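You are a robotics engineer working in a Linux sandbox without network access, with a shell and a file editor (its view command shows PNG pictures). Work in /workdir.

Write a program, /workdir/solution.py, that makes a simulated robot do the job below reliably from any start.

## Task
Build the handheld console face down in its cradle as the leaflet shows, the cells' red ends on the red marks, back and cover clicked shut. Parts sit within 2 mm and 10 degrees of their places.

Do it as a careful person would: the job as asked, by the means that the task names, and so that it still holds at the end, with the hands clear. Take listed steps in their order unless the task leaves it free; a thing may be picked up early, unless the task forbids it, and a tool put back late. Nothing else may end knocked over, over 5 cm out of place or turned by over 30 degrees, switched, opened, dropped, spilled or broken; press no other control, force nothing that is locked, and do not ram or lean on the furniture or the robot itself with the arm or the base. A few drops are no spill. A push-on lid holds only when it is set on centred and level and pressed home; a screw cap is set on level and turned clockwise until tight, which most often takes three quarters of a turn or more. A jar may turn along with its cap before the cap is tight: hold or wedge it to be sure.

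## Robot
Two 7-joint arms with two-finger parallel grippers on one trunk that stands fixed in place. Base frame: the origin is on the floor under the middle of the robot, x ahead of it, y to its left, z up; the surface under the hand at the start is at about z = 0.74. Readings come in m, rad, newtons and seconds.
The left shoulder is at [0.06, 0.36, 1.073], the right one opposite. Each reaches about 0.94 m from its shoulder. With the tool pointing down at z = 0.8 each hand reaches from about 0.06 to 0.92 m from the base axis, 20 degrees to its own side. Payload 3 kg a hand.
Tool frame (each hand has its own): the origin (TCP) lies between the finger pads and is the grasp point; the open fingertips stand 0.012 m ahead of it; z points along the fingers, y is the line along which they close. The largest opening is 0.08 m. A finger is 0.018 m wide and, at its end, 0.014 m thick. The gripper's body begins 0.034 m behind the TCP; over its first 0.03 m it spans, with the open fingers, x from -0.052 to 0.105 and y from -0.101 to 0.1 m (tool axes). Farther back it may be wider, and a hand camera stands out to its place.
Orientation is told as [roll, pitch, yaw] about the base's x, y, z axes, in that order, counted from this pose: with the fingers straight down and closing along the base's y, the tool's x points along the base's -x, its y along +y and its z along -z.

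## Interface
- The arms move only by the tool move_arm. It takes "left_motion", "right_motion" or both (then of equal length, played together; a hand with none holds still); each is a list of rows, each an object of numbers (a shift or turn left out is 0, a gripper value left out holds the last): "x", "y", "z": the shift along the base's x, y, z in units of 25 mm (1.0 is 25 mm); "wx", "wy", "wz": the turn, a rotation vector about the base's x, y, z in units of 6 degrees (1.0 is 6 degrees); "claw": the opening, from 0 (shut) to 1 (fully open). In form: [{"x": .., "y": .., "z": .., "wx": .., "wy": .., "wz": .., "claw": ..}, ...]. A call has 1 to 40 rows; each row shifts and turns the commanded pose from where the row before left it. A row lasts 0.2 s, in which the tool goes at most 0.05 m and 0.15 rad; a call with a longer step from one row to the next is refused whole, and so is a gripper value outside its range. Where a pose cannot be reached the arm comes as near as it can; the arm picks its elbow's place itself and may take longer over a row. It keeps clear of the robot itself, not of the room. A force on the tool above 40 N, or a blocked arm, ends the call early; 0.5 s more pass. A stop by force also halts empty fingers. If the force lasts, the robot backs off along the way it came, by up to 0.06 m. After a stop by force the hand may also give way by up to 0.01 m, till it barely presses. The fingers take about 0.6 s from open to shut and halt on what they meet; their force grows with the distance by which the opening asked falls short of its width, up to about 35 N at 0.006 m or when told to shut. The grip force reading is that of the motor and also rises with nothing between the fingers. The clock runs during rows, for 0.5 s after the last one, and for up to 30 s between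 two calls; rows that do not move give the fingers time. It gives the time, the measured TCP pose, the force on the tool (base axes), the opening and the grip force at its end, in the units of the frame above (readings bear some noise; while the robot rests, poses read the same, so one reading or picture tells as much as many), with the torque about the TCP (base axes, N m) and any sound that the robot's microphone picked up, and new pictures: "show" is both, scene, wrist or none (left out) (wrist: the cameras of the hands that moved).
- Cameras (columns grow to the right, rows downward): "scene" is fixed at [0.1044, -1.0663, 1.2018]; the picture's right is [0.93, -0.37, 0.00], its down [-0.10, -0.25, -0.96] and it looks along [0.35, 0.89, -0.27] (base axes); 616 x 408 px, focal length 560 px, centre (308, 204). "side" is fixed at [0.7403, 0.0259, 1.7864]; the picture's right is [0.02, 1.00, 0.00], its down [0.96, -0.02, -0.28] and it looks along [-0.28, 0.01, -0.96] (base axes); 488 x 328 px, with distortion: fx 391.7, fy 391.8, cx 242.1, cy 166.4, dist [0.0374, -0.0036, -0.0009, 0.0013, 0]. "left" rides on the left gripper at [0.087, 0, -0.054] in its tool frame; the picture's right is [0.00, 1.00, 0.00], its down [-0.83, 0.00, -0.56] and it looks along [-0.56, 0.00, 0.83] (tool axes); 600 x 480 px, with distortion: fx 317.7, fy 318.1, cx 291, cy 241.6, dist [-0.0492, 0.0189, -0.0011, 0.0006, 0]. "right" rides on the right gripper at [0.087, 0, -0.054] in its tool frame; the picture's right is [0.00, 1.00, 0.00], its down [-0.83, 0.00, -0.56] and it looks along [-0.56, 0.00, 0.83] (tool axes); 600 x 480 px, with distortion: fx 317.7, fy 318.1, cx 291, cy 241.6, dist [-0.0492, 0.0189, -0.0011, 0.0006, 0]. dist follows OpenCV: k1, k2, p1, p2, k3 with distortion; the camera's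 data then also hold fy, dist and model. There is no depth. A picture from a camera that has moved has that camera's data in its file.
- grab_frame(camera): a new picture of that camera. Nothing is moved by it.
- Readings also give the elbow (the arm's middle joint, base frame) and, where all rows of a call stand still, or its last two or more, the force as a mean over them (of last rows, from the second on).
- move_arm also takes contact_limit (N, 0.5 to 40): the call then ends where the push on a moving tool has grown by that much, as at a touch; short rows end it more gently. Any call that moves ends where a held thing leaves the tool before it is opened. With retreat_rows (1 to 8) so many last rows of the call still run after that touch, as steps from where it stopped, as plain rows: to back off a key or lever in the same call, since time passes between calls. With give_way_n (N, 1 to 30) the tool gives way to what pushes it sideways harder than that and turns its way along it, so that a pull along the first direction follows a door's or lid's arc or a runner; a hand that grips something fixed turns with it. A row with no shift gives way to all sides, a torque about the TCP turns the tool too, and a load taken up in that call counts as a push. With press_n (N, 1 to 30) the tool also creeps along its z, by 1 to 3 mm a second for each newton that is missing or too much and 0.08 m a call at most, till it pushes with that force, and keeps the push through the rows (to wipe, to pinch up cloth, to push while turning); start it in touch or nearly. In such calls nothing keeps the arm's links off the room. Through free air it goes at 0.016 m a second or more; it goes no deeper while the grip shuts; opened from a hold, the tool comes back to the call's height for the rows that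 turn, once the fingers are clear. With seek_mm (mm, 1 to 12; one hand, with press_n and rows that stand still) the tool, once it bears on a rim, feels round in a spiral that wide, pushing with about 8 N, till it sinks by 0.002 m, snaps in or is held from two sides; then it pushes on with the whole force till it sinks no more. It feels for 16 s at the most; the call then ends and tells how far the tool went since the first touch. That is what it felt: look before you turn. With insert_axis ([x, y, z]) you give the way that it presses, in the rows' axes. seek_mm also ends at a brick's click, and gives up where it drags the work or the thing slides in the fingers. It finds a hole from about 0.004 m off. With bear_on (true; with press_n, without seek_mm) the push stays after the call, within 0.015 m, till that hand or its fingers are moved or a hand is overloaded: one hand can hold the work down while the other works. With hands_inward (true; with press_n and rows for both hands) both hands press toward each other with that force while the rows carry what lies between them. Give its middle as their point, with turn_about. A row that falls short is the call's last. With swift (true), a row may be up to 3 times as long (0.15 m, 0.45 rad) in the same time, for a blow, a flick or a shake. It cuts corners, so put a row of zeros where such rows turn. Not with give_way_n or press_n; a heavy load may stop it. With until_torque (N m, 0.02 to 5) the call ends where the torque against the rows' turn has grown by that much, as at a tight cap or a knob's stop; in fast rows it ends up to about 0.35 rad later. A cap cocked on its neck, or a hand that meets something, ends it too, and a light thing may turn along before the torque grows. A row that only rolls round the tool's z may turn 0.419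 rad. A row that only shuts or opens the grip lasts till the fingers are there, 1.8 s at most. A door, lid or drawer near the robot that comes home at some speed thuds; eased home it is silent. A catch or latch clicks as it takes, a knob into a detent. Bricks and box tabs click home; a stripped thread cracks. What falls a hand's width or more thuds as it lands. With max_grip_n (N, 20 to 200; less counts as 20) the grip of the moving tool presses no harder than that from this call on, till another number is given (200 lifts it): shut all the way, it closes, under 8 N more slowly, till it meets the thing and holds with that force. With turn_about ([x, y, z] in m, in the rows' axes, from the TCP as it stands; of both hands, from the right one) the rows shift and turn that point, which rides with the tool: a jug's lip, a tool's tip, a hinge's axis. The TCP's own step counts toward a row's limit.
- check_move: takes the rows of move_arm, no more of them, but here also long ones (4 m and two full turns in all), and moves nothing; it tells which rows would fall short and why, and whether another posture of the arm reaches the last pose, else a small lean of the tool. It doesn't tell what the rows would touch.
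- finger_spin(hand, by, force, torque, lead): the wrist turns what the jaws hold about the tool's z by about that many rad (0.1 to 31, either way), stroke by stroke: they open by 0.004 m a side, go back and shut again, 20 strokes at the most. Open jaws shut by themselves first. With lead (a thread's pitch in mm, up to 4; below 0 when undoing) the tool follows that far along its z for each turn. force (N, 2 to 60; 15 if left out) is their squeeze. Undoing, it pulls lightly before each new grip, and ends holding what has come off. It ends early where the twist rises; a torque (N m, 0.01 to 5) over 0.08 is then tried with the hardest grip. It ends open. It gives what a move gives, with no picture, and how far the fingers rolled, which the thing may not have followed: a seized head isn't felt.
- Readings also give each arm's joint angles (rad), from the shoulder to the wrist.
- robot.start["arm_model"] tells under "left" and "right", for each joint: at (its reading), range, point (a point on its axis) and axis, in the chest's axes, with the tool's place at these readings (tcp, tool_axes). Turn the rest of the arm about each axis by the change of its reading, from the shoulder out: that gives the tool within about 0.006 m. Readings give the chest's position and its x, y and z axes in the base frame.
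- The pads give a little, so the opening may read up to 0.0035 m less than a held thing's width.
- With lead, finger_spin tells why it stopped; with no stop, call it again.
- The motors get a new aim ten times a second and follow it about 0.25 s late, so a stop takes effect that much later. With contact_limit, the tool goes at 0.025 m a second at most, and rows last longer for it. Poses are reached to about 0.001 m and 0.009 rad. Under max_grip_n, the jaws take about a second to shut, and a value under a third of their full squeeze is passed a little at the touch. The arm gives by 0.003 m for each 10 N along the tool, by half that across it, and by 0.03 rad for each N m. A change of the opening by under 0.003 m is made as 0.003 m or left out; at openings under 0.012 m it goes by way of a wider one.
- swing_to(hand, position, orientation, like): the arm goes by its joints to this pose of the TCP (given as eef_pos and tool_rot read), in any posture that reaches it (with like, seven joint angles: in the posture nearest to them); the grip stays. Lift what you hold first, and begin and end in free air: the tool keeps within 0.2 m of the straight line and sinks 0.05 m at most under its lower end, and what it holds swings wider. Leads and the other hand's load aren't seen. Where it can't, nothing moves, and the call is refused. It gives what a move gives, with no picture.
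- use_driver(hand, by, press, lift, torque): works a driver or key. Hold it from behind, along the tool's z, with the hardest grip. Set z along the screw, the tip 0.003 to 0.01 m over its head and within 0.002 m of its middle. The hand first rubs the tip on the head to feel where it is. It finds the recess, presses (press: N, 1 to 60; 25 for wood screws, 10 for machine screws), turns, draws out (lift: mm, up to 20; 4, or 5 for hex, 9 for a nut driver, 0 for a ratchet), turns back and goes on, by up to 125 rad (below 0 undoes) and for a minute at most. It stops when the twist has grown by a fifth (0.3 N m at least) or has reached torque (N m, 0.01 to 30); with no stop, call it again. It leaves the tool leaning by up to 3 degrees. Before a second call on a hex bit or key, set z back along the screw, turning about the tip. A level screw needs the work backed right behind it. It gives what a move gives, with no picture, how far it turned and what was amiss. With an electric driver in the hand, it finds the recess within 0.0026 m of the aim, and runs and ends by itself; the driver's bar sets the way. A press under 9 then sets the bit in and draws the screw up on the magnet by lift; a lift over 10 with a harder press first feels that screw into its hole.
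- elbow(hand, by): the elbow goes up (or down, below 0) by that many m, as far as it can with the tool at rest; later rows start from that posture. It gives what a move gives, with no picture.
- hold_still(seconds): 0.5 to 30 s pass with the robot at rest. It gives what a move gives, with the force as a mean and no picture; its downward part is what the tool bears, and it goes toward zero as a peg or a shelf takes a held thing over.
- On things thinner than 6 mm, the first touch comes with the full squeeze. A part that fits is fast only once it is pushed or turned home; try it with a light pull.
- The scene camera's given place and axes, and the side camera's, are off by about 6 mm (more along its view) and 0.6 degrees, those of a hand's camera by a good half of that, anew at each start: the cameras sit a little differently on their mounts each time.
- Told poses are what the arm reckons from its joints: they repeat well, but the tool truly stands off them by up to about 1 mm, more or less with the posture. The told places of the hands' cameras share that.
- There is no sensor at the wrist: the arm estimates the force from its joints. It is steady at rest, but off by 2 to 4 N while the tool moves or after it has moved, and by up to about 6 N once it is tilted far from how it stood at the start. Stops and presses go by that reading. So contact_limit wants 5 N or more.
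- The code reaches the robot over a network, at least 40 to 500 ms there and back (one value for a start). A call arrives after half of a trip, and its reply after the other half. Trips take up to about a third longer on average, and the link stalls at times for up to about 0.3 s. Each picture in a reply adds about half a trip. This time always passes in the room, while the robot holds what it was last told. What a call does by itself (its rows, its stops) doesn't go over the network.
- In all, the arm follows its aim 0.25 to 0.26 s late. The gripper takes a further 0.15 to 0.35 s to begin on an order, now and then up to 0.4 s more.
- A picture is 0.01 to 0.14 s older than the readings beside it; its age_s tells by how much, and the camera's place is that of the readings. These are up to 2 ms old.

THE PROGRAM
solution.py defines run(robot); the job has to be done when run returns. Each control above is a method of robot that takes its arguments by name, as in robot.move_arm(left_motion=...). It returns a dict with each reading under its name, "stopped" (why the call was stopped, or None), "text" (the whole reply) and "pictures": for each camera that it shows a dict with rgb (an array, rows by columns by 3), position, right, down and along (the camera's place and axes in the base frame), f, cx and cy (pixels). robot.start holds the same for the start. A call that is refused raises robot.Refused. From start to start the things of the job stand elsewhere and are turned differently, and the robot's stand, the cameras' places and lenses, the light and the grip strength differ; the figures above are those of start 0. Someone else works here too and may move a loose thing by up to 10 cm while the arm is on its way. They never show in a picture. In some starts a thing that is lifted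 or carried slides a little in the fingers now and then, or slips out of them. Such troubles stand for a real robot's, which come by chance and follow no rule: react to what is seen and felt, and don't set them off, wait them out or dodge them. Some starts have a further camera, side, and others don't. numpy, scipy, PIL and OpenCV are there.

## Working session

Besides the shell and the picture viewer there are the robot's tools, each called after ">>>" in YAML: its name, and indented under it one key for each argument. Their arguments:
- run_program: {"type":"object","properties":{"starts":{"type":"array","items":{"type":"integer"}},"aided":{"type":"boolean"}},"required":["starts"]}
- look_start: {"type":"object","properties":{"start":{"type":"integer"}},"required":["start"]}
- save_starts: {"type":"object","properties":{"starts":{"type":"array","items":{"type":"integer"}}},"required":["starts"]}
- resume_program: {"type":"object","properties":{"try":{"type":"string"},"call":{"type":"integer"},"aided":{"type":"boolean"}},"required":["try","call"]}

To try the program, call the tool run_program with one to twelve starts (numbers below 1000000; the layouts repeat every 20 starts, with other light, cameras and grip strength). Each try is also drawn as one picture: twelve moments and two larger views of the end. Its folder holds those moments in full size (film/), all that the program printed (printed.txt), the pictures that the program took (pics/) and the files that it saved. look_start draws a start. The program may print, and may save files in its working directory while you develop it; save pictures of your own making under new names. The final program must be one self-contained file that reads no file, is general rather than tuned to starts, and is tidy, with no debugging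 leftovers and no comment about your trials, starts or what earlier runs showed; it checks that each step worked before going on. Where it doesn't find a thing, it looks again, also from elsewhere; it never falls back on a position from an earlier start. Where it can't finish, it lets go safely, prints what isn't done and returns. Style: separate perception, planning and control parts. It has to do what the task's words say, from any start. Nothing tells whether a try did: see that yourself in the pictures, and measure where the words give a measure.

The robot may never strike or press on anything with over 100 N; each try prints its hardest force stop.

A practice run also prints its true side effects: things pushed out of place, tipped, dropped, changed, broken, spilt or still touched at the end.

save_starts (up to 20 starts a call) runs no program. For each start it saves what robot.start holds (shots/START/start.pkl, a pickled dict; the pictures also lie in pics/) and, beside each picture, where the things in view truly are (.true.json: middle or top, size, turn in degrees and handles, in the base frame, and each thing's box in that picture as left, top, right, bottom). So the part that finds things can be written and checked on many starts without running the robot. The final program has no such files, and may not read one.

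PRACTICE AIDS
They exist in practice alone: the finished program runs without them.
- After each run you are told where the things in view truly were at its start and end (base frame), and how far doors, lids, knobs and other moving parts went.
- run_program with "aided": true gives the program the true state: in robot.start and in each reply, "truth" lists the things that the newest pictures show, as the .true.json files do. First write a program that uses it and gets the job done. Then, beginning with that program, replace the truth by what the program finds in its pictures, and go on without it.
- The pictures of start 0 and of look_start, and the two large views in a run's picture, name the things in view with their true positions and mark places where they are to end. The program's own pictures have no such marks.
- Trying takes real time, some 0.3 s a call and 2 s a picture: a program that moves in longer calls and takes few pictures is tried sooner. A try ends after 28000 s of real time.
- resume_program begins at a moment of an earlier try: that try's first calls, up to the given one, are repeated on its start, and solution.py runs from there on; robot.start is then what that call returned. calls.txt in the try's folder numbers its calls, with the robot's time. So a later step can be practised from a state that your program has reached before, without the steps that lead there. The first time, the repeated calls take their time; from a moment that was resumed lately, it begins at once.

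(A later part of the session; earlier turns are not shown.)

```bash
cd /workdir; cat src/a_geom.py src/b_models.py src/c_hand.py
```

```text
from functools import lru_cache
from itertools import product

import cv2
import numpy as np
from scipy.spatial.transform import Rotation

# ======================================================================
# Geometry. Lengths are in mm, angles in degrees, poses are 4 x 4 matrices.
# ======================================================================

EX, EY, EZ = np.eye(3)


def unit(v):
    return v / np.linalg.norm(v, axis=-1, keepdims=True)


def frame(position=(0, 0, 0), axes=np.eye(3)):
    pose = np.eye(4)
    pose[:3, :3], pose[:3, 3] = axes, position
    return pose


def turn(axis, degrees):
    return frame(axes=Rotation.from_rotvec(np.radians(degrees) * np.asarray(axis, float)).as_matrix())


def level(x, y, z, yaw=0.0):
    return frame((x, y, z)) @ turn(EZ, yaw)


def inverse(pose):
    return frame(-pose[:3, :3].T @ pose[:3, 3], pose[:3, :3].T)


def carry(pose, points):
    return np.asarray(points, float) @ pose[:3, :3].T + pose[:3, 3]


def shifted(pose, by):
    return frame(pose[:3, 3] + by, pose[:3, :3])


def nudged(pose, twist):
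    """The pose shifted by twist[:3] and turned about its own origin by twist[3:] (rad)."""
    return frame(pose[:3, 3] + twist[:3], Rotation.from_rotvec(twist[3:]).as_matrix() @ pose[:3, :3])


def twist_between(a, b):
    return np.r_[b[:3, 3] - a[:3, 3], Rotation.from_matrix(b[:3, :3] @ a[:3, :3].T).as_rotvec()]


def gap_between(a, b):
    """Distance and angle from one pose to another."""
    twist = twist_between(a, b)
    return np.linalg.norm(twist[:3]), np.degrees(np.linalg.norm(twist[3:]))


def yaw_of(pose):
    return np.degrees(np.arctan2(pose[1, 0] - pose[0, 1], pose[0, 0] + pose[1, 1]))


def tilt_of(pose):
    return np.degrees(np.arccos(np.clip(pose[2, 2], -1, 1)))


def wrap(degrees):
    return (degrees + 180) % 360 - 180


class Solid:
    """A box, or a cylinder round its z. Its role is 'body', 'hole' or 'print'."""

    def __init__(self, pose, half, is_round=False, role='body'):
        self.pose, self.half, self.is_round, self.role = pose, np.array(half, float), is_round, role

    def moved(self, pose):
        return Solid(pose @ self.pose, self.half, self.is_round, self.role)

    def distance(self, points):
        """Signed distance of points from the surface, below zero inside."""
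        p = (points - self.pose[:3, 3]) @ self.pose[:3, :3]
        if self.is_round:
            q = np.stack([np.hypot(p[..., 0], p[..., 1]) - self.half[0], abs(p[..., 2]) - self.half[2]], -1)
        else:
            q = abs(p) - self.half
        return np.linalg.norm(np.maximum(q, 0), axis=-1) + np.minimum(q.max(-1), 0)

    def pierce(self, starts, rays, margin):
        """How far along each ray it enters and leaves the solid, grown by the margin."""
        starts = (starts - self.pose[:3, 3]) @ self.pose[:3, :3]
        rays = rays @ self.pose[:3, :3] + 1e-7
        half = self.half + margin
        a, b = (-half - starts) / rays, (half - starts) / rays
        enter, leave = np.minimum(a, b).max(-1), np.maximum(a, b).min(-1)
        if self.is_round:
            starts, rays = starts[..., :2], rays[..., :2]
            square = (rays ** 2).sum(-1)
            middle = -(rays * starts).sum(-1) / square
            root = np.sqrt(np.maximum(middle ** 2 - ((starts ** 2).sum(-1) - half[0] ** 2) / square, 0))
            enter, leave = np.maximum(enter, middle - root), np.minimum(leave, middle + root)
        return enter, leave

    def hides(self, points, eye, margin=-0.08):
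        """Which of the points have this solid between themselves and the eye."""
        enter, leave = self.pierce(eye, points - eye, margin)
        return (enter < leave) & (enter < 1) & (leave > 0)

    def edges(self, step):
        """Points along the edges, each with the normals of the two faces that meet there."""
        rows = []
        ends = (-1, 1) if self.role == 'body' else (1,)
        if self.is_round:
            count = max(12, int(2 * np.pi * self.half[0] / step))
            angle = np.arange(count) * 2 * np.pi / count
            out = np.c_[np.cos(angle), np.sin(angle), 0 * angle]
            for s in ends:
                rows.append(np.stack([out * self.half[0] + s * self.half[2] * EZ, out, 0 * out + s * EZ], 1))
        else:
            axes = np.eye(3)
            for i, j, k in ((0, 1, 2), (1, 0, 2), (2, 0, 1))[:3 if self.role == 'body' else 2]:
                count = max(1, int(round(2 * self.half[i] / step)))
                line = ((np.arange(count) + 0.5) * 2 / count - 1)[:, None] * self.half[i] * axes[i]
                for sj in (-1, 1):
                    for sk in ends if k == 2 else (-1, 1):
                        a, b = sj * axes[j], sk * axes[k]
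                        rows.append(np.stack([line + (a + b) * self.half, 0 * line + a, 0 * line + b], 1))
        rows = np.concatenate(rows) @ self.pose[:3, :3].T
        return rows[:, 0] + self.pose[:3, 3], rows[:, 1], rows[:, 2]

    def limbs(self, eye, step):
        """The two outline lines of a cylinder's side, as points and tangents."""
        e = (eye - self.pose[:3, 3]) @ self.pose[:3, :3]
        spread = np.arccos(min(1.0, self.half[0] / max(np.hypot(e[0], e[1]), 1e-6)))
        count = max(1, int(round(2 * self.half[2] / step)))
        line = ((np.arange(count) + 0.5) * 2 / count - 1)[:, None] * self.half[2] * EZ
        angles = np.arctan2(e[1], e[0]) + np.array([-spread, spread])
        points = np.concatenate([line + self.half[0] * np.array([np.cos(a), np.sin(a), 0]) for a in angles])
        return carry(self.pose, points), np.tile(self.pose[:3, 2], (len(points), 1))

    def skin(self, step):
        """Points spread over the surface."""
        grid = np.stack(np.meshgrid(*[np.linspace(-h, h, int(2 * h / step) + 2) for h in self.half]), -1)
        points = grid.reshape(-1, 3)
        points = points[(abs(points) > self.half - 1e-6).any(1)]
        if self.is_round:
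            points[:, :2] *= (abs(points[:, :2]).max(1) / (np.hypot(*points[:, :2].T) + 1e-9))[:, None]
        return carry(self.pose, points)


def box(x, y, z, role='body'):
    """A box from its ranges; a single number r stands for (-r, r)."""
    low, high = np.array([sorted(r) if np.ndim(r) else (-r, r) for r in (x, y, z)], float).T
    return Solid(frame((low + high) / 2), (high - low) / 2, role=role)


def disc(x, y, radius, z, role='body'):
    return Solid(frame((x, y, (z[0] + z[1]) / 2)), (radius, radius, abs(z[1] - z[0]) / 2), True, role)


class Shape:
    """A rigid thing made of solids, with the points on its edges that a camera can follow."""

    def __init__(self, solids, step=1.0):
        self.solids, self.step = solids, step
        self.bodies = [s for s in solids if s.role == 'body']
        points, tangents = [], []
        for solid in solids:
            p, a, b = solid.edges(step)
            filled = sum(self.contains(p + 0.1 * (i * a + j * b)).astype(int) for i in (-1, 1) for j in (-1, 1))
            real = filled == 2 if solid.role == 'print' else filled % 2 == 1
            points.append(p[real])
            tangents.append(np.cross(a, b)[real])
        self.points, self.tangents = np.concatenate(points), np.concatenate(tangents)
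        self.skin = np.concatenate([s.skin(1.5 * step) for s in self.bodies])
        self.radius = np.linalg.norm(self.skin, axis=1).max()

    def contains(self, points):
        inside = np.any([s.distance(points) < 0 for s in self.bodies], 0)
        for solid in self.solids:
            if solid.role == 'hole':
                inside &= solid.distance(points) > 0
        return inside

    def placed(self, pose):
        return [s.moved(pose) for s in self.bodies]

    def seen_edges(self, eye):
        """The edge points and tangents that an eye (in the shape's axes) sees."""
        limbs = [s.limbs(eye, self.step) for s in self.bodies if s.is_round]
        points = np.concatenate([self.points] + [p for p, _ in limbs])
        tangents = np.concatenate([self.tangents] + [t for _, t in limbs])
        seen = ~np.any([s.hides(points, eye) for s in self.bodies], 0)
        return points[seen], tangents[seen]
from a_geom import *

# ======================================================================
# The kit. Each part is drawn as it lies in the finished console, with its
# origin in the middle of its underside; x points to the shoulder keys.
# ======================================================================

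SIDES = (-1, 1)


def front_shell_solids():
    solids = [box(40, 80, (0, 2.5)), box((-12, 28), 29, (0, 2.5), 'print'),
              box((-40, -37.5), 80, (0, 13.5)), box((37.5, 40), 40.5, (0, 13.5)),
              box((-12, 20), (-70, -38), (0, 6)), box((-10.5, 19.5), (38, 70), (0, 6)), box((-33, -21), 17, (0, 6)),
              box((-7.9, 15.9), (-58.4, -49.6), (-1, 6), 'hole'), box((-0.4, 8.4), (-65.9, -42.1), (-1, 6), 'hole'),
              disc(-2, 46, 5.3, (-1, 6), 'hole'), disc(11, 62, 5.3, (-1, 6), 'hole'),
              disc(-24.5, 55, 11.5, (0, 6)), disc(-24.5, 55, 9.4, (2.5, 6), 'hole')]
    for s in SIDES:
        solids += [box(40, (77.5 * s, 80 * s), (0, 13.5)), box((37.5, 40), (67.5 * s, 80 * s), (0, 13.5)),
                   box((-29.9, -24.1), (3.1 * s, 12.9 * s), (-1, 6), 'hole'), disc(25.6, 70 * s, 2.55, (0, 13.5)),
                   box((-12, 28), (31.4 * s, 33.3 * s), (0, 6)), box((-16.4, -14.4), (20 * s, 30 * s), (0, 6)),
                   box((30.4, 32.5), (20 * s, 30 * s), (0, 6)), box((31.3, 33.5), (44 * s, 64 * s), (0, 8)),
                   box((34.3, 36.9), (20 * s, 34 * s), (0, 16.8)), box((-36.9, -34.3), (20 * s, 34 * s), (0, 16.8)),
                   box(8, (74.3 * s, 76.9 * s), (0, 16.8))]
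    for y in (30, -60):
        solids += [disc(-25, y, 4, (0, 13.5)), disc(-25, y, 2, (0, 20))]
    for x, y in ((-6.5, 64), (15.5, 44), (-8.5, -41.5), (16.5, -66.5)):
        solids += [disc(x, y, 2.7, (0, 8.2)), disc(x, y, 1.5, (0, 12.6))]
    return solids


def back_shell_solids():
    solids = [box(40, 80, (0, 9.5)), box((24, 36), 31, (0, 9.5), 'print'), box(1, 21.5, (0, 17))]
    for s in SIDES:
        solids += [box(18.8, (26.7 * s, 28.5 * s), (0, 23)), box((-4 * s, -14 * s), (12 * s, 23 * s), (0, 9.5), 'print')]
        solids += [box((17 * t, 18.8 * t), (10 * s, 28.5 * s), (0, 23)) for t in SIDES]
    return solids


def pad_solids(holes, domes):
    return ([box(16.5, 17, (0, 2))] + [disc(x, y, 1.9, (-1, 2), 'hole') for x, y in holes]
            + [disc(x, y, 3.3, (0, 4)) for x, y in domes] + [disc(x, y, 1.9, (0, 4), 'print') for x, y in domes])


class Hold:
    """A place where the fingers can pinch an upright part from above.

    The angles are those of the closing line from the part's y. The fingertips reach between
    depths[0] and depths[1] under the top, and may stand aside by one of the slides.
    """

    def __init__(self, width, top, angles, depths, at=(0, 0), slides=(0,)):
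        self.width, self.top, self.angles, self.depths, self.at, self.slides = width, top, angles, depths, at, slides


class Part:
    """A part of the kit; it fits its seat in so many turns about its upright axis."""

    def __init__(self, name, colour, solids, seat, turns, holds):
        self.name, self.colour, self.seat, self.turns, self.holds = name, colour, seat, turns, holds
        self.shape = Shape(solids, 0.8 if max(s.half.max() for s in solids) < 20 else 1.5)
        self.height = self.shape.skin[:, 2].max()


ROUND = 24
ALL_WAYS = np.arange(0, 180, 7.5)


def kit():
    """The parts in the leaflet's order."""
    key = [disc(0, 0, 6.5, (8, 10)), disc(0, 0, 4.85, (0, 8))]
    cross = [disc(0, 0, 14, (8, 10)), box(11.5, 4, (0, 8)), box(4, 11.5, (0, 8))]
    shoulder = [box((-4.5, -2.9), 15.5, (0, 10)), box((-2.9, 4.5), 13, (0, 10))]
    strip = [box(4.5, 16, (8.5, 10)), box(2.5, (3.5, 12.5), (0, 8.5)), box(2.5, (-12.5, -3.5), (0, 8.5))]
    speaker = [disc(0, 0, 9, (0, 3)), disc(0, 0, 6.8, (3, 8))]
    screen = [box(22, 31, (0, 5.5)), box((7, 22), 10, (0, 5.5), 'print')]
    teal = pad_solids([(-11, 10), (11, -10)], [(6.5, 8), (-6.5, -8)])
    purple = pad_solids([(-12.5, 12.5), (12.5, -12.5)], [(8, 0), (-8, 0), (0, 8), (0, -8)])
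    circuit = [box(31, 72, (0, 1.6)), box((5.4, 18.9), 27.8, (0, 8.6)),
               disc(-25, 30, 2.4, (-1, 1.6), 'hole'), disc(-25, -60, 2.4, (-1, 1.6), 'hole')]
    cell = [s.moved(frame((0, 0, 7)) @ turn(EX, -90)) for s in (disc(0, 0, 7, (-25, 24)), disc(0, 0, 2.5, (24, 25)))]
    by_flange = [Hold(13, 10, ALL_WAYS, (2.2, 6))]
    by_faces = [Hold(9, 10, [90], (3, 6))]
    by_edges = [Hold(33, 2, [90], (2.2, 3), slides=(0, -4, 4)), Hold(34, 2, [0], (2.2, 3), slides=(0, -4, 4))]
    by_middle = [Hold(14, 14, [90], (9, 11))]
    return [
        Part('blue key', 'blue', key, level(-2, 46, -2), ROUND, by_flange),
        Part('red key', 'red', key, level(11, 62, -2), ROUND, by_flange),
        Part('cross key', 'black', cross, level(4, -54, -2), 4, [Hold(28, 10, ALL_WAYS, (2.2, 6))]),
        Part('left shoulder key', 'black', shoulder, level(39.3, 54, 2.5), 1, by_faces),
        Part('right shoulder key', 'black', shoulder, level(39.3, -54, 2.5), 1, by_faces),
        Part('start key strip', 'white', strip, level(-27, 0, -2.5), 2,
             [Hold(9, 10, [90], (2.2, 6)), Hold(32, 10, [0], (2.2, 6), slides=(-5, 5))]),
        Part('loudspeaker', 'black', speaker, level(-24.5, 55, 2.5), ROUND, [Hold(13.6, 8, ALL_WAYS, (2.2, 4.2))]),
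        Part('screen', 'white', screen, level(8, 0, 2.5), 1,
             [Hold(62, 5.5, [0], (2.4, 4.5), slides=(0, -4.5, 4.5)), Hold(44, 5.5, [90], (2.4, 4.5))]),
        Part('teal pad', 'teal', teal, level(4.5, 54, 8.2), 2, by_edges),
        Part('purple pad', 'purple', purple, level(4, -54, 8.2), 2, by_edges),
        Part('circuit board', 'green', circuit, level(0, 0, 13.5), 1,
             [Hold(13.5, 8.6, [90], (4, 6), at=(12.15, 0)), Hold(55.6, 8.6, [0], (4, 6), at=(12.15, 0))]),
        Part('back shell', 'yellow', back_shell_solids(), level(0, 0, 13.5), 1, [Hold(57, 23, [0], (8, 11))]),
        Part('near cell', 'black', cell, level(-9, 0, 23), 1, by_middle),
        Part('far cell', 'black', cell, level(9, 0, 23, 180), 1, by_middle),
        Part('cover', 'yellow', [box(22, 32, (0, 18))], level(0, 0, 23), 2,
             [Hold(44, 18, [90], (9, 12)), Hold(64, 18, [0], (9, 12))])]
from b_models import *

# ======================================================================
# The hand, in the tool's axes.
# ======================================================================

DOWN = np.diag([-1.0, 1.0, -1.0, 1.0])
TIP = 12.2
FINGER_HALF, FINGER_THICK, FULL_OPENING = 8.75, 14.5, 80.0
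LENS = frame((87, 0, -54)) @ turn(EY, -34.2) @ turn(EZ, 90)
PALM = [box(32, 101, (-100, -34)), box((-52, -32), 13, (-80, -40)), box((32, 99), 25, (-85, -47)),
        box((32, 108), 25, (-85, -62)), disc(0, 0, 65, (-160, -100)), disc(0, 0, 110, (-260, -175))]


def hand_pose(position, yaw=0.0, pitch=0.0):
    """Fingers down; at no yaw the camera is on the robot's side, and pitch raises it."""
    return frame(position) @ turn(EZ, yaw) @ turn(EY, pitch) @ DOWN


def fingertips(inner, outer=None):
    """The room that the fingertips take while they go from one opening to another."""
    outer = inner if outer is None else outer
    return [box(FINGER_HALF, (s * inner / 2, s * (outer / 2 + FINGER_THICK)), (-5.6, TIP)) for s in SIDES]


def shanks(opening):
    return [box(10.5, (s * (opening / 2 + 8), s * (opening / 2 + 27)), (-34, -5.6)) for s in SIDES]
```

```bash
cd /workdir; cat src/d_vision.py src/f_plan.py src/g_control.py
```

```text
from c_hand import *

# ======================================================================
# Perception: fitting a shape's edges to pictures.
# ======================================================================


class View:
    """A picture from a hand's camera, with the hand as it stood."""

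    def __init__(self, picture, hand, opening, mount):
        self.rgb = np.asarray(picture['rgb'])
        self.smooth = cv2.GaussianBlur(self.rgb.astype(np.float32), (0, 0), 0.7)
        self.hand, self.opening, self.pose = hand, opening, hand @ mount
        self.focal = np.array([picture['f'], picture.get('fy', picture['f'])])
        self.centre = np.array([picture['cx'], picture['cy']])
        self.distortion = np.array(picture.get('dist', np.zeros(5)), float)

    @property
    def eye(self):
        return self.pose[:3, 3]

    @property
    def fingers(self):
        return [s.moved(self.hand) for s in fingertips(self.opening) + shanks(self.opening)]

    def project(self, points):
        p = (points - self.eye) @ self.pose[:3, :3]
        flat = np.clip(p[..., :2] / np.maximum(p[..., 2:], 1.0), -2, 2)
        x, y = flat[..., 0], flat[..., 1]
        k1, k2, p1, p2, k3 = self.distortion
        r = x * x + y * y
        bent = [x * k + 2 * p1 * x * y + p2 * (r + 2 * x * x), y * k + 2 * p2 * x * y + p1 * (r + 2 * y * y)]
        return np.stack(bent, -1) * self.focal + self.centre

    def rays(self, pixels):
        flat = (np.atleast_2d(pixels) - self.centre) / self.focal
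        flat = cv2.undistortPoints(flat[:, None], np.eye(3), self.distortion)[:, 0]
        return unit(np.c_[flat, np.ones(len(flat))] @ self.pose[:3, :3].T)

    def on_level(self, pixels, z):
        rays = self.rays(pixels)
        return self.eye + rays * ((z - self.eye[2]) / np.minimum(rays[:, 2:], -0.05))

    def shows(self, pixels, margin=3):
        return ((pixels > margin) & (pixels < np.array(self.rgb.shape[1::-1]) - 1 - margin)).all(-1)

    def edges_of(self, shape, pose, blockers=()):
        """The shape's edge points and tangents (its own axes) that nothing hides from this camera."""
        points, tangents = shape.seen_edges(carry(inverse(pose), self.eye))
        placed = carry(pose, points)
        seen = self.shows(self.project(placed))
        for solid, margin in [(s, 0.3) for s in self.fingers] + [(s, -0.05) for s in blockers]:
            seen &= ~solid.hides(placed, self.eye, margin)
        return points[seen], tangents[seen]

    def find_edges(self, points, tangents, reach):
        """Looks across each edge point for the picture's edge, up to reach pixels away.

        Gives its offset in pixels, its weight, and the pixels by which the point crosses the edge per mm.
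        """
        pixels = self.project(points)
        along = unit(self.project(points + 0.1 * tangents) - pixels + 1e-12)
        across = np.c_[-along[:, 1], along[:, 0]]
        steps = np.arange(-reach - 1, reach + 1.01, 0.5)
        line = pixels[:, None] + steps[:, None] * across[:, None]
        profile = np.mean([cv2.remap(self.smooth, np.float32(line + k * along[:, None]), None, cv2.INTER_CUBIC)
                           for k in (-1, 0, 1)], 0)
        slope = np.linalg.norm(profile[:, 2:] - profile[:, :-2], axis=2)
        before, here, after, steps = slope[:, :-2], slope[:, 1:-1], slope[:, 2:], steps[2:-2]
        score = ((here >= before) & (here > after)) * np.sqrt(here) * np.exp(-0.5 * (steps / (0.6 * reach)) ** 2)
        best = np.arange(len(points)), score.argmax(1)
        before, here, after = before[best], here[best], after[best]
        offset = steps[best[1]] + 0.25 * np.clip((before - after) / np.minimum(before - 2 * here + after, -1e-6), -1, 1)
        found = (score[best] > 0) & self.shows(pixels, reach + 2)
        weight = found * here ** 2 / (here ** 2 + 8 ** 2) / (1 + (offset / (0.3 * reach)) ** 2) ** 2
        gradient = np.stack([((self.project(points + 0.05 * e) - pixels) * across).sum(1) / 0.05 for e in np.eye(3)], 1)
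        return offset, weight, gradient


def stiffness(spread, axes=np.eye(3)):
    """The weight of a belief in a pose, from its spread in mm and degrees along the given axes."""
    both = np.kron(np.eye(2), axes)
    return both @ np.diag((np.array(spread, float) * np.repeat([1, np.pi / 180], 3)) ** -2) @ both.T


def fit(views, shape, pose, belief, reaches=(6, 4, 3, 2, 2), blockers=()):
    """The pose near the given one at which the shape's edges lie on the pictures', and the share that do."""
    believed, share = pose, 0.0
    for turn_number, reach in enumerate(reaches):
        if turn_number % 2 == 0:
            edges = [(view, *view.edges_of(shape, pose, blockers)) for view in views]
        normal, pull, weights = belief.copy(), belief @ twist_between(pose, believed), []
        for view, points, tangents in edges:
            if len(points):
                points = carry(pose, points)
                offset, weight, gradient = view.find_edges(points, tangents @ pose[:3, :3].T, reach)
                rows = np.c_[gradient, np.cross(points - pose[:3, 3], gradient)]
                normal += rows.T @ (rows * weight[:, None])
                pull += rows.T @ (weight * offset)
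                weights.append(weight)
        pose = nudged(pose, np.linalg.solve(normal, pull))
        share = np.concatenate(weights).mean() if weights else 0.0
    return pose, share


def finger_marks(opening):
    """The borders between the black pads and their white backing, as points and tangents."""
    run = np.linspace(-1, 1, 14)[:, None]
    points = [line for s in SIDES for line in ((8.75, s * (opening / 2 + 10.9), 1.5) + 5.5 * run * EZ,
                                               (0, s * (opening / 2 + 10.9), -5.6) + 7 * run * EX)]
    return np.concatenate(points), np.repeat([EZ, EX, EZ, EX], len(run), 0)


def calibrate(views, shape, pose, mount, reaches, trust_fingers=0.0):
    """Fits the shape's pose and the camera's mount together; each view may be off a little by itself."""
    slop = np.zeros((len(views), 6))
    for reach in reaches:
        normal = np.zeros((12 + slop.size,) * 2)
        pull = np.zeros(len(normal))
        normal[:6, :6] = stiffness((30, 30, 30, 0.02, 0.02, 30))
        normal[6:12, 6:12] = stiffness((5, 5, 5, 1, 1, 1))
        normal[12:, 12:] = np.kron(np.eye(len(views)), stiffness((0.15, 0.15, 0.15, 0.02, 0.02, 0.02)))
        pull[12:] = -normal[12:, 12:] @ slop.ravel()
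        for i, view in enumerate(views):
            view.pose = nudged(view.hand @ mount, slop[i])
            to_mount = np.kron(np.eye(2), view.hand[:3, :3])
            sets = [(pose, view.edges_of(shape, pose), 0.3), (view.hand, finger_marks(view.opening), trust_fingers)]
            for place, (points, tangents), trust in sets:
                points = carry(place, points)
                offset, weight, gradient = view.find_edges(points, tangents @ place[:3, :3].T, reach)
                by_camera = -np.c_[gradient, np.cross(points - view.eye, gradient)]
                rows = np.zeros((len(points), len(normal)))
                rows[:, 6:12] = by_camera @ to_mount
                if place is pose:
                    rows[:, :6] = np.c_[gradient, np.cross(points - pose[:3, 3], gradient)]
                    rows[:, 12 + 6 * i:18 + 6 * i] = by_camera
                normal += trust * rows.T @ (rows * weight[:, None])
                pull += trust * rows.T @ (weight * offset)
        change = np.linalg.solve(normal, pull)
        pose, mount, slop = nudged(pose, change[:6]), nudged(mount, change[6:12]), slop + change[12:].reshape(-1, 6)
    for view in views:
        view.pose = view.hand @ mount
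    return pose, mount
from d_vision import *

# ======================================================================
# Planning.
# ======================================================================


class Relief:
    """The height of whatever stands highest at each place of a square, with the solids grown by a margin."""

    def __init__(self, solids, middle, half, cell, margin, headroom):
        self.corner, self.cell = np.array(middle[:2]) - half, cell
        self.heights = np.zeros((int(2 * half / cell) + 1,) * 2)
        for solid in solids:
            extent = abs(solid.pose[:2, :3]) @ (solid.half + margin)
            low, high = (np.clip(self.index(solid.pose[:2, 3] + s * extent) + (s > 0), 0, len(self.heights)) for s in SIDES)
            if (high > low).all():
                places = np.stack(np.mgrid[low[0]:high[0], low[1]:high[1], 0:1], -1)[:, :, 0] * cell + (*self.corner, 0)
                enter, leave = solid.pierce(places, EZ, margin)
                patch = self.heights[low[0]:high[0], low[1]:high[1]]
                np.maximum(patch, np.where(enter < leave, leave - margin + headroom, 0), out=patch)

    def index(self, places):
        return np.rint((places - self.corner) / self.cell).astype(int)

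    def room(self, points):
        """By how much the points could sink together before one meets something."""
        i, j = np.clip(self.index(points[:, :2]), 0, len(self.heights) - 1).T
        return (points[:, 2] - self.heights[i, j]).min()


@lru_cache(maxsize=None)
def hand_skin(inner, outer):
    """Points on the fingertips, and on the rest of the hand."""
    return (np.concatenate([s.skin(2.5) for s in fingertips(inner, outer)]),
            np.concatenate([s.skin(7) for s in shanks(outer)] + [s.skin(14) for s in PALM[:-2]]
                           + [s.skin(40) for s in PALM[-2:]]))


class Site:
    """The surroundings of one place, for trying the hand in."""

    def __init__(self, solids, middle, margin=0.6):
        self.fine = Relief(solids, middle, 100, 0.5, margin, 0.5)
        self.coarse = Relief(solids, middle, 330, 2.5, 7, 2.5)

    def room(self, hand, inner, outer):
        tips, rest = hand_skin(inner, outer)
        return min(self.fine.room(carry(hand, tips)), self.coarse.room(carry(hand, rest)))


class Grasp:
    """The hand's pose in a part's axes, and how far over its seat the part is let go."""

    def __init__(self, hand, width, cost, drop=0.0):
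        self.hand, self.width, self.cost, self.drop = hand, width, cost, drop

    @property
    def release(self):
        return max(self.width + 3.5, 13.0)


def seating_grasps(part, seat, site):
    """The grasps with which the part can be set into its seat, the best first."""
    grasps = []
    for hold in part.holds:
        least, most = hold.depths
        for angle, flip, pitch, slide in product(hold.angles, (0, 180), (0, -7, 7, -14, 14), hold.slides):
            def at_depth(depth):
                return level(*hold.at, hold.top - depth, angle) @ hand_pose((slide, 0, 0), flip, pitch) @ frame((0, 0, -TIP))
            dip = FINGER_HALF * np.sin(np.radians(abs(pitch)))
            grasp = Grasp(None, hold.width, 0)
            room = site.room(seat @ at_depth(least), hold.width, grasp.release)
            depth = least + np.clip(room, 0, max(0, most - least - dip))
            grasp.hand, grasp.drop = at_depth(depth), max(0, -room)
            grasp.cost = grasp.drop + 0.1 * abs(pitch) + 0.03 * abs(slide) + 0.2 * (most - depth)
            grasps.append(grasp)
    return sorted(grasps, key=lambda g: g.cost)
from f_plan import *

# ======================================================================
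# Control.
# ======================================================================


class Setback(Exception):
    """A step did not go as planned."""


SHOULDER = dict(left=np.array([60.0, 360, 1073]), right=np.array([60.0, -360, 1073]))
MIDDLE_SWING = dict(left=-45.0, right=45.0)


def swing_of(side, pose):
    """The hand's yaw, told within the turn of the wrist that is centred on its range."""
    x, y, _ = pose[:3, 3] - SHOULDER[side]
    middle = np.degrees(np.arctan2(y, x)) + MIDDLE_SWING[side]
    return middle + wrap(yaw_of(pose @ DOWN) - middle)


def poses_between(side, start, end, step=40.0):
    """Poses on the straight way from start to end, turning the way round that the wrist allows."""
    yaws = [swing_of(side, pose) for pose in (start, end)]
    leans = [twist_between(np.eye(4), pose @ DOWN @ turn(EZ, -yaw)) for pose, yaw in zip((start, end), yaws)]
    change = leans[1] - leans[0]
    count = int(max(np.linalg.norm(change[:3]) / step,
                    (abs(yaws[1] - yaws[0]) + np.degrees(np.linalg.norm(change[3:]))) / (0.2 * step))) + 1
    return [nudged(np.eye(4), leans[0] + t * change) @ turn(EZ, yaws[0] + t * (yaws[1] - yaws[0])) @ DOWN
            for t in np.arange(1, count + 1) / count]


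def rows_through(start, poses):
    rows = []
    for a, b in zip([start] + poses, poses):
        twist = twist_between(a, b)
        rows.append(dict(zip(('x', 'y', 'z', 'wx', 'wy', 'wz'), np.r_[twist[:3] / 25, np.degrees(twist[3:]) / 6].tolist())))
    return rows


class Arm:
    """One arm with its gripper and camera."""

    def __init__(self, robot, side):
        self.robot, self.side = robot, side
        self.read(robot.start)
        self.aim = self.pose
        self.mount = LENS

    def read(self, reply):
        self.reply = reply
        axes = Rotation.from_euler('xyz', reply[self.side + '_tool_rot']).as_matrix()
        self.pose = frame(1000 * np.array(reply[self.side + '_eef_pos']), axes) @ DOWN
        self.opening = 1000 * reply[self.side + '_gripper_width']
        self.force = np.array(reply[self.side + '_force'])

    def view(self):
        """The picture that came with the last move."""
        picture = self.reply['pictures'][self.side]
        axes = Rotation.from_matrix(np.array([picture['right'], picture['down'], picture['along']]).T).as_matrix()
        return View(picture, frame(self.pose[:3, 3], axes @ LENS[:3, :3].T), self.opening, self.mount)

    def play(self, rows, look=False, **options):
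        """Runs the rows, and tells whether they ran to their end."""
        for first in range(0, len(rows), 40):
            show = 'wrist' if look and first + 40 >= len(rows) else 'none'
            self.read(self.robot.move_arm(**{self.side + '_motion': rows[first:first + 40]}, show=show, **options))
            if self.reply['stopped']:
                self.aim = self.pose
                return False
        return True

    def move(self, *targets, step=36.0, opening=None, rest=1, look=False, **options):
        """Goes through the targets in straight lines, at step mm a row; tells whether nothing stopped it."""
        poses = []
        for target in targets:
            poses += poses_between(self.side, poses[-1] if poses else self.aim, target, step)
        rows = rows_through(self.aim, poses) + [{} for _ in range(rest)]
        if opening is not None:
            rows[0]['claw'] = min(1.0, opening / FULL_OPENING)
        self.aim = poses[-1]
        arrived = self.play(rows, look, **options)
        distance, angle = gap_between(self.aim, self.pose)
        if distance > 4 or angle > 2:
            print('SHORT', distance, angle, self.reply['text'][-400:])
            self.aim = self.pose
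            return False
        if arrived and distance < 1.5:
            self.aim = nudged(self.aim, 0.3 * twist_between(self.aim, self.pose))
        return arrived

    def grip(self, opening, look=False, **options):
        self.play([{'claw': min(1.0, opening / FULL_OPENING)}, {}, {}], look, **options)
```

```bash
cd /workdir; cat src/dev_kit.py exp/common.py exp/e2.py tools/build.py tools/starts.py tools/mont.py
```

```text
from g_control import *
import pickle
np.set_printoptions(precision=2,suppress=True,linewidth=170)
def tw(a,b): return (twist_between(a,b)*[1,1,1,57.3,57.3,57.3]).round(2)
def said(r): return [l for l in r['text'].split('\n') if not any(l.startswith(p) for p in('left','right','chest','t:'))]
def rep(arm,tag,origin=np.zeros(3)):
    print(tag,'t',arm.reply['t'],(arm.pose[:3,3]-origin).round(2),'F',arm.force.round(1),'w %.2f'%arm.opening,arm.reply[arm.side+'_gripper_force'],arm.reply['stopped'] or '',said(arm.reply) or '')
def truth(robot,name): return [t for t in robot.start['truth'] if t['name']==name]
def draw(view,items,P=None,half=None,size=400,gamma=0.65,blockers=()):
    if P is None: k=size/600; M=np.array([[k,0,0],[0,k,0.]]); sh=(size,int(size*.8))
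    else:
        P=np.array(P,float); uv=view.project(P); d=(P-view.eye)@view.pose[:3,2]; k=size/(2*half*view.focal[0]/d); M=np.array([[k,0,size/2-k*uv[0]],[0,k,size/2-k*uv[1]]]); sh=(size,size)
    im=cv2.warpAffine(view.rgb[:,:,::-1].copy(),M,sh,flags=cv2.INTER_CUBIC); im=np.clip(255*(im/230.)**gamma,0,255).astype(np.uint8)
    for shape,pose in items:
        p,t=view.edges_of(shape,pose,blockers); q=view.project(carry(pose,p))@M[:,:2].T+M[:,2]
        for u in q: cv2.circle(im,tuple(int(round(a*8)) for a in u),5,(255,0,255),-1,cv2.LINE_AA,3)
    return im
def label(im,text):
    cv2.putText(im,str(text),(3,14),0,0.45,(255,255,255),3); cv2.putText(im,str(text),(3,14),0,0.45,(0,0,200),1); return im
def grid(ims,cols,name):
    h=max(i.shape[0] for i in ims); w=max(i.shape[1] for i in ims)
    M=np.zeros(((len(ims)+cols-1)//cols*h,cols*w,3),np.uint8)
    for k,i in enumerate(ims): M[k//cols*h:k//cols*h+i.shape[0],k%cols*w:k%cols*w+i.shape[1]]=i
    cv2.imwrite(name if '.' in name else '/workdir/view/'+name+'.png',M)
def looking(target,distance,yaw,pitch):
    pose=hand_pose((0,0,0),yaw,pitch)
    return shifted(pose,np.array(target,float)-carry(pose@LENS,(0,0,distance)))
SHELL=Shape(front_shell_solids(),1.5)
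ROUGH=Shape([box(40,80,(0,2.5)),box((-12,28),29,(0,2.5),'print'),box((-40,-37.5),80,(0,13.5)),box(40,(77.5,80),(0,13.5)),box(40,(-77.5,-80),(0,13.5))],2)
def shell_guess(robot):
    c=truth(robot,'circuit board')[0]['centre']; return level(c[0]*1000+45,c[1]*1000-230,760)
def park(arm):
    s=1 if arm.side=='left' else -1
    arm.move(shifted(arm.aim,[0,0,max(0,900-arm.aim[2,3])]),hand_pose((400,s*500,1000)),step=45)
def calib(arm,shell,save=None):
    s=1 if arm.side=='left' else -1
    V=[]
    for yaw,pitch,d in((0,34,200),(0,0,170),(-75,0,170),(60*(-s),30,180),(75,0,170),(0,-12,160)):
        if s*yaw>70: yaw=s*55
        arm.move(looking(carry(shell,(0,0,5)),d,yaw,pitch),opening=80,look=True,step=45); V.append(arm.view())
    keep=[v.smooth for v in V]
    for v in V: q=v.smooth; v.smooth=np.repeat((200*(q[...,0]-q[...,2])/(q.sum(2)+20))[...,None],3,2)
    pose,mount=calibrate(V,ROUGH,shell,arm.mount,(20,20,16,12,8,6,4))
    for v,k in zip(V,keep): v.smooth=k
    pose,mount=calibrate(V,SHELL,pose,mount,(4,3,3,2,2,2))
    print(arm.side,'shell',tw(shell,pose),'mount',tw(LENS,mount))
    p2,m2=calibrate(V,SHELL,pose,mount,(4,3,3,2,2,2),1.0)
    print('   with fingers: shell',tw(shell,p2),'mount',tw(LENS,m2))
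    arm.mount=mount
    if save: pickle.dump(([(v.rgb,v.hand,v.opening) for v in V],pose,mount),open(save,'wb'))
    return pose
def touch(arm,pose,depth,tag,origin,limit=5):
    arm.move(pose); hit=not arm.move(shifted(pose,[0,0,-depth]),contact_limit=limit,step=1.5,rest=0); rep(arm,tag,origin)
    arm.move(pose)
NAMES={'key':'round key','cross':'cross key','shoulder':'shoulder key','strip':'start key strip','loud':'loudspeaker','screen':'screen module','pad':'rubber pad','circuit':'circuit board','back':'back shell','cell':'penlight cell','cover':'cell cover'}
def true_pose(robot,part,index=0,turnby=0):
    key=[k for k in NAMES if k in part.name][-1]
    t=sorted(truth(robot,NAMES[key]),key=lambda t:t['centre'][1])[index]
    c=np.array(t['centre'])*1000
    return level(c[0],c[1],c[2]-part.height/2,t['yaw']+90+turnby)
def reach_ok(side,hand):
    w=carry(hand,(0,0,-207))-SHOULDER[side]; z=hand[:3,2]; a=w@z
    if np.hypot(np.linalg.norm(w-a*z)-88,a)>708: return False
    x,y,_=hand[:3,3]-SHOULDER[side]
    return abs(swing_of(side,hand)-np.degrees(np.arctan2(y,x))-MIDDLE_SWING[side])<150
UP=lambda pose,dz: shifted(pose,(0,0,dz))
IMS=[]
def snap(v,items,P,half,text):
    IMS.append(label(draw(v,items,P,half,300),text)); grid(IMS,6,'snap.png')
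def travel(arm,target,z=850,**k):
    a=arm.aim; pts=[]
    if np.linalg.norm((a-target)[:2,3])>60 :
        if a[2,3]<z: pts.append(UP(a,z-a[2,3]))
        if target[2,3]<z: pts.append(UP(target,z-target[2,3]))
    return arm.move(*pts,target,**k)
def floorclip(pose): return [box(2000,2000,(0,(754 if pose[2,3]>750 else 740)+1.3))]
def settle(arm,target,tol=0.22,tries=5,look=False):
    for i in range(tries):
        e=twist_between(arm.pose,target)
        if abs(e[:3]).max()<tol and np.degrees(abs(e[3:]).max())<0.3: break
        arm.move(UP(target,2),target)
    print('   settle',i,tw(target,arm.pose))
def pick(arm,part,pose,solids,S,placed,only=None,deep=0.0,force=None):
    seat=S@part.seat
    G=seating_grasps(part,seat,Site(solids+placed,seat[:3,3]))
    if only: G=[g for g in G if only(g)]
    opts=[(g.cost+0.004*abs(wrap(yaw_of(pose@turn(EZ,360*k/part.turns)@g.hand@DOWN)))+0.002*abs(wrap(yaw_of(seat@g.hand@DOWN))),i,k) for i,g in enumerate(G[:40]) for k in range(part.turns)
          if reach_ok(arm.side,seat@g.hand) and reach_ok(arm.side,pose@turn(EZ,360*k/part.turns)@g.hand)]
    _,i,k=min(opts); g=G[i]; pose=pose@turn(EZ,360*k/part.turns); g.hand=UP(g.hand,-deep); g.drop+=deep
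    yaw=yaw_of(pose@g.hand@DOWN); c=carry(pose,(0,0,part.height/2)); V=[]
    print(part.name,'grasp yaw %.0f at seat %.0f tilt %.0f drop %.1f'%(yaw,yaw_of(seat@g.hand@DOWN),tilt_of(g.hand@DOWN),g.drop))
    opening=min(80,g.width+14)
    travel(arm,looking(c,120+part.shape.radius,yaw,34),opening=80,look=True); V.append(arm.view())
    arm.move(UP(pose@g.hand,22),look=True); V.append(arm.view())
    p0=pose; pose,share=fit(V,part.shape,pose,stiffness((5,5,3,.3,.3,.01 if part.turns==ROUND else 5)),(8,6,4,3,2,2),floorclip(pose))
    print('   found',tw(p0,pose),'share %.2f'%share); snap(V[1],[(part.shape,pose)],c,part.shape.radius+6,part.name)
    pose=level(*pose[:3,3],yaw_of(pose))
    hand=pose@g.hand
    arm.move(UP(hand,10),opening=opening,rest=3)
    if not arm.move(hand,step=2.5,contact_limit=6): rep(arm,'   descent stopped')
    settle(arm,hand)
    arm.grip(0,look=True,**({'max_grip_n':force} if force else {})); rep(arm,'   gripped'); v=arm.view()
    p1,share=fit([v],part.shape,pose,stiffness((2,2,.03,.3,.3,.01 if part.turns==ROUND else 5)),(6,4,3,2,2),floorclip(pose))
    print('   in grip',tw(pose,p1),'share %.2f'%share); snap(v,[(part.shape,p1)],c,part.shape.radius+10,'gripped')
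    held=inverse(v.hand)@p1; print('   held at',carry(held,(0,0,part.height)))
    arm.move(UP(arm.aim,15),step=8)
    return g,held
def sight(arm,part,held,S,placed,tag):
    v=arm.view(); p=v.hand@held
    p1,share=fit([v],part.shape,p,stiffness((2,2,.03,.3,.3,.01 if part.turns==ROUND else 5)),(4,3,2,2))
    S1,s2=fit([v],SHELL,S,stiffness((1,1,.3,.05,.05,.3)),(4,3,2,2),placed+part.shape.placed(p1))
    seat=S1@part.seat
    if part.turns==ROUND: p1=p1@turn(EZ,wrap(yaw_of(seat)-yaw_of(p1))) 
    print('   %s: slid'%tag,tw(p,p1),'%.2f'%share,'shell',tw(S,S1),'%.2f'%s2,'off seat',tw(seat,p1))
    snap(v,[(part.shape,p1)],p1[:3,3],part.shape.radius+10,tag)
    return inverse(v.hand)@p1,S1
def put(arm,part,g,held,S,placed,offset=(0,0,0),release=True):
    seat=S@part.seat
    travel(arm,UP(seat@inverse(held) if part.turns!=ROUND else seat@g.hand,max(g.drop+6,14)),look=True,step=28)
    held,S1=sight(arm,part,held,S,placed,'hover')
    def aimed():
        want=shifted(S1@part.seat,np.add(offset,(0,0,g.drop))); t=want@inverse(held)
        t=level(0,0,0,yaw_of(t@inverse(seat@g.hand)))@seat@g.hand
        return shifted(t,want[:3,3]-(t@held)[:3,3])
    target=aimed()
    settle(arm,UP(target,5))
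    ok=arm.move(target,step=1.5,contact_limit=6,look=True); rep(arm,'   down',target[:3,3])
    held,S1=sight(arm,part,held,S,placed,'down')
    target=aimed()
    if ok: settle(arm,target)
    if not release: return target
    arm.grip(g.release); rep(arm,'   let go',target[:3,3])
    return check(arm,part,S,placed)
def check(arm,part,S,placed):
    seat=S@part.seat; yaw=yaw_of(arm.aim@DOWN); V=[]
    arm.move(UP(arm.aim,18),step=10)
    arm.move(UP(arm.aim,8),opening=80,look=True,rest=3); V.append(arm.view())
    arm.move(looking(seat[:3,3],110+part.shape.radius,yaw,30),look=True); V.append(arm.view())
    p,share=fit(V,part.shape,seat,stiffness((2,2,3,10,10,.01 if part.turns==ROUND else 5)),(8,6,4,3,2,2),[s for s in SHELL.placed(S)]+placed)
    print('   SEATED',tw(seat,p),'%.2f'%share)
    for v in V: snap(v,[],seat[:3,3]+[0,0,5],part.shape.radius+10,'after')
    return p
def ground(S): return [box(2000,2000,(0,740)),box(155,360,(0,754)).moved(level(S[0,3]-30,S[1,3],0))]+SHELL.placed(S)
def run(robot):
    L,R=Arm(robot,'left'),Arm(robot,'right')
    g=shell_guess(robot); park(L)
    S=calib(R,g,'cal_right.pkl'); K=kit(); placed=[]
    for part,idx in zip(K[:10],(0,1,0,1,0,0,0,0,0,1)):
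        pose=true_pose(robot,part,idx)
        if part.name=='blue key':
            travel(R,looking(pose[:3,3],150,0,20),look=True); v=R.view(); u=v.project(carry(pose,(0,0,10))).astype(int); c=v.rgb[u[1],u[0]]
            blue=0 if c[2]>c[0] else 1; pose=true_pose(robot,part,blue)
        if part.name=='red key': pose=true_pose(robot,part,1-blue)
        if 'shoulder' in part.name:
            V=[]
            for pitch in (34,0): travel(R,looking(pose[:3,3],130,0,pitch),look=True,opening=80); V.append(R.view())
            f=[fit(V,part.shape,pose@turn(EZ,a),stiffness((3,3,1,.3,.3,5)),blockers=floorclip(pose)) for a in(0,180)]
            print('shoulder ways',[round(x[1],2) for x in f]); pose=pose@turn(EZ,180*(f[1][1]>f[0][1]))
        gr,held=pick(R,part,pose,ground(S),S,placed,force=20 if 'pad' in part.name else None)
        if R.opening<5: continue
        put(R,part,gr,held,S,placed); placed+=part.shape.placed(S@part.seat)
import sys,glob,re,os
# build.py [experiment.py]: joins src/[a-z]_*.py (and an experiment) into solution.py
os.chdir('/workdir')
files=sorted(glob.glob('src/[a-z]_*.py'))
if len(sys.argv)>1: files+=['src/dev_kit.py']+sys.argv[1:]
out=[]
for f in files:
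    t=re.sub(r'^from ([a-z]_\w+|dev_kit) import \*\n','',open(f).read(),flags=re.M)
    out.append(t.strip('\n'))
open('solution.py','w').write('\n\n\n'.join(out)+'\n')
compile(open('solution.py').read(),'solution.py','exec')
print('built',sum(o.count('\n')+3 for o in out),'lines')
import json,glob,pickle,sys
import numpy as np
for s in range(20):
    th={}
    cams=[]
    for f in glob.glob(f'shots/{s}/pics/*.true.json'):
        cams.append(f.split('_')[-1].split('.')[0])
        for t in json.load(open(f))['things']:
            th[(t['name'],tuple(t.get('centre',t.get('top',[]))))]=t
    d=pickle.load(open(f'shots/{s}/start.pkl','rb'))
    cb=[t for t in th.values() if t['name']=='circuit board'][0]
    o=np.array(cb['centre'][:2])+[0.045,-0.23]
    print('---',s,len(cams),'shell',o.round(3),cb['yaw'])
    out=[]
    for k in sorted(th):
        t=th[k]
        if t['name'] in('circuit board','rubber pad','screen module','penlight cell','handheld project board') and t.get('yaw')==-90: continue
        if 'size' not in t: out.append(str(t)); continue
        c=np.array(t['centre']); 
        out.append(f"{t['name'][:8]} {(c[0]-o[0])*1000:.0f},{(c[1]-o[1])*1000:.0f},{c[2]*1000:.0f} y{t['yaw']:.0f}"+(f" T{t['tilt']}" if t['tilt'] else ''))
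    print('  '+' | '.join(out))
import sys,cv2,numpy as np
# mont.py out cols scale rot files...   file may have :x0,y0,x1,y1
out,cols,scale,rot=sys.argv[1],int(sys.argv[2]),float(sys.argv[3]),int(sys.argv[4])
ims=[]
for f in sys.argv[5:]:
    c=None
    if ':' in f: f,c=f.split(':'); c=[int(v) for v in c.split(',')]
    im=cv2.imread(f)
    if c: im=im[c[1]:c[3],c[0]:c[2]]
    if rot: im=im[::-1,::-1]
    im=cv2.resize(im,None,fx=scale,fy=scale,interpolation=cv2.INTER_CUBIC)
    cv2.putText(im,f.split('/')[-1][:-4],(3,12),0,0.4,(0,0,255),1)
    ims.append(im)
h=max(i.shape[0] for i in ims); w=max(i.shape[1] for i in ims)
rows=(len(ims)+cols-1)//cols
M=np.zeros((rows*h,cols*w,3),np.uint8)
for k,i in enumerate(ims): M[k//cols*h:k//cols*h+i.shape[0],k%cols*w:k%cols*w+i.shape[1]]=i
cv2.imwrite('/workdir/view/'+out+'.png',M)
```

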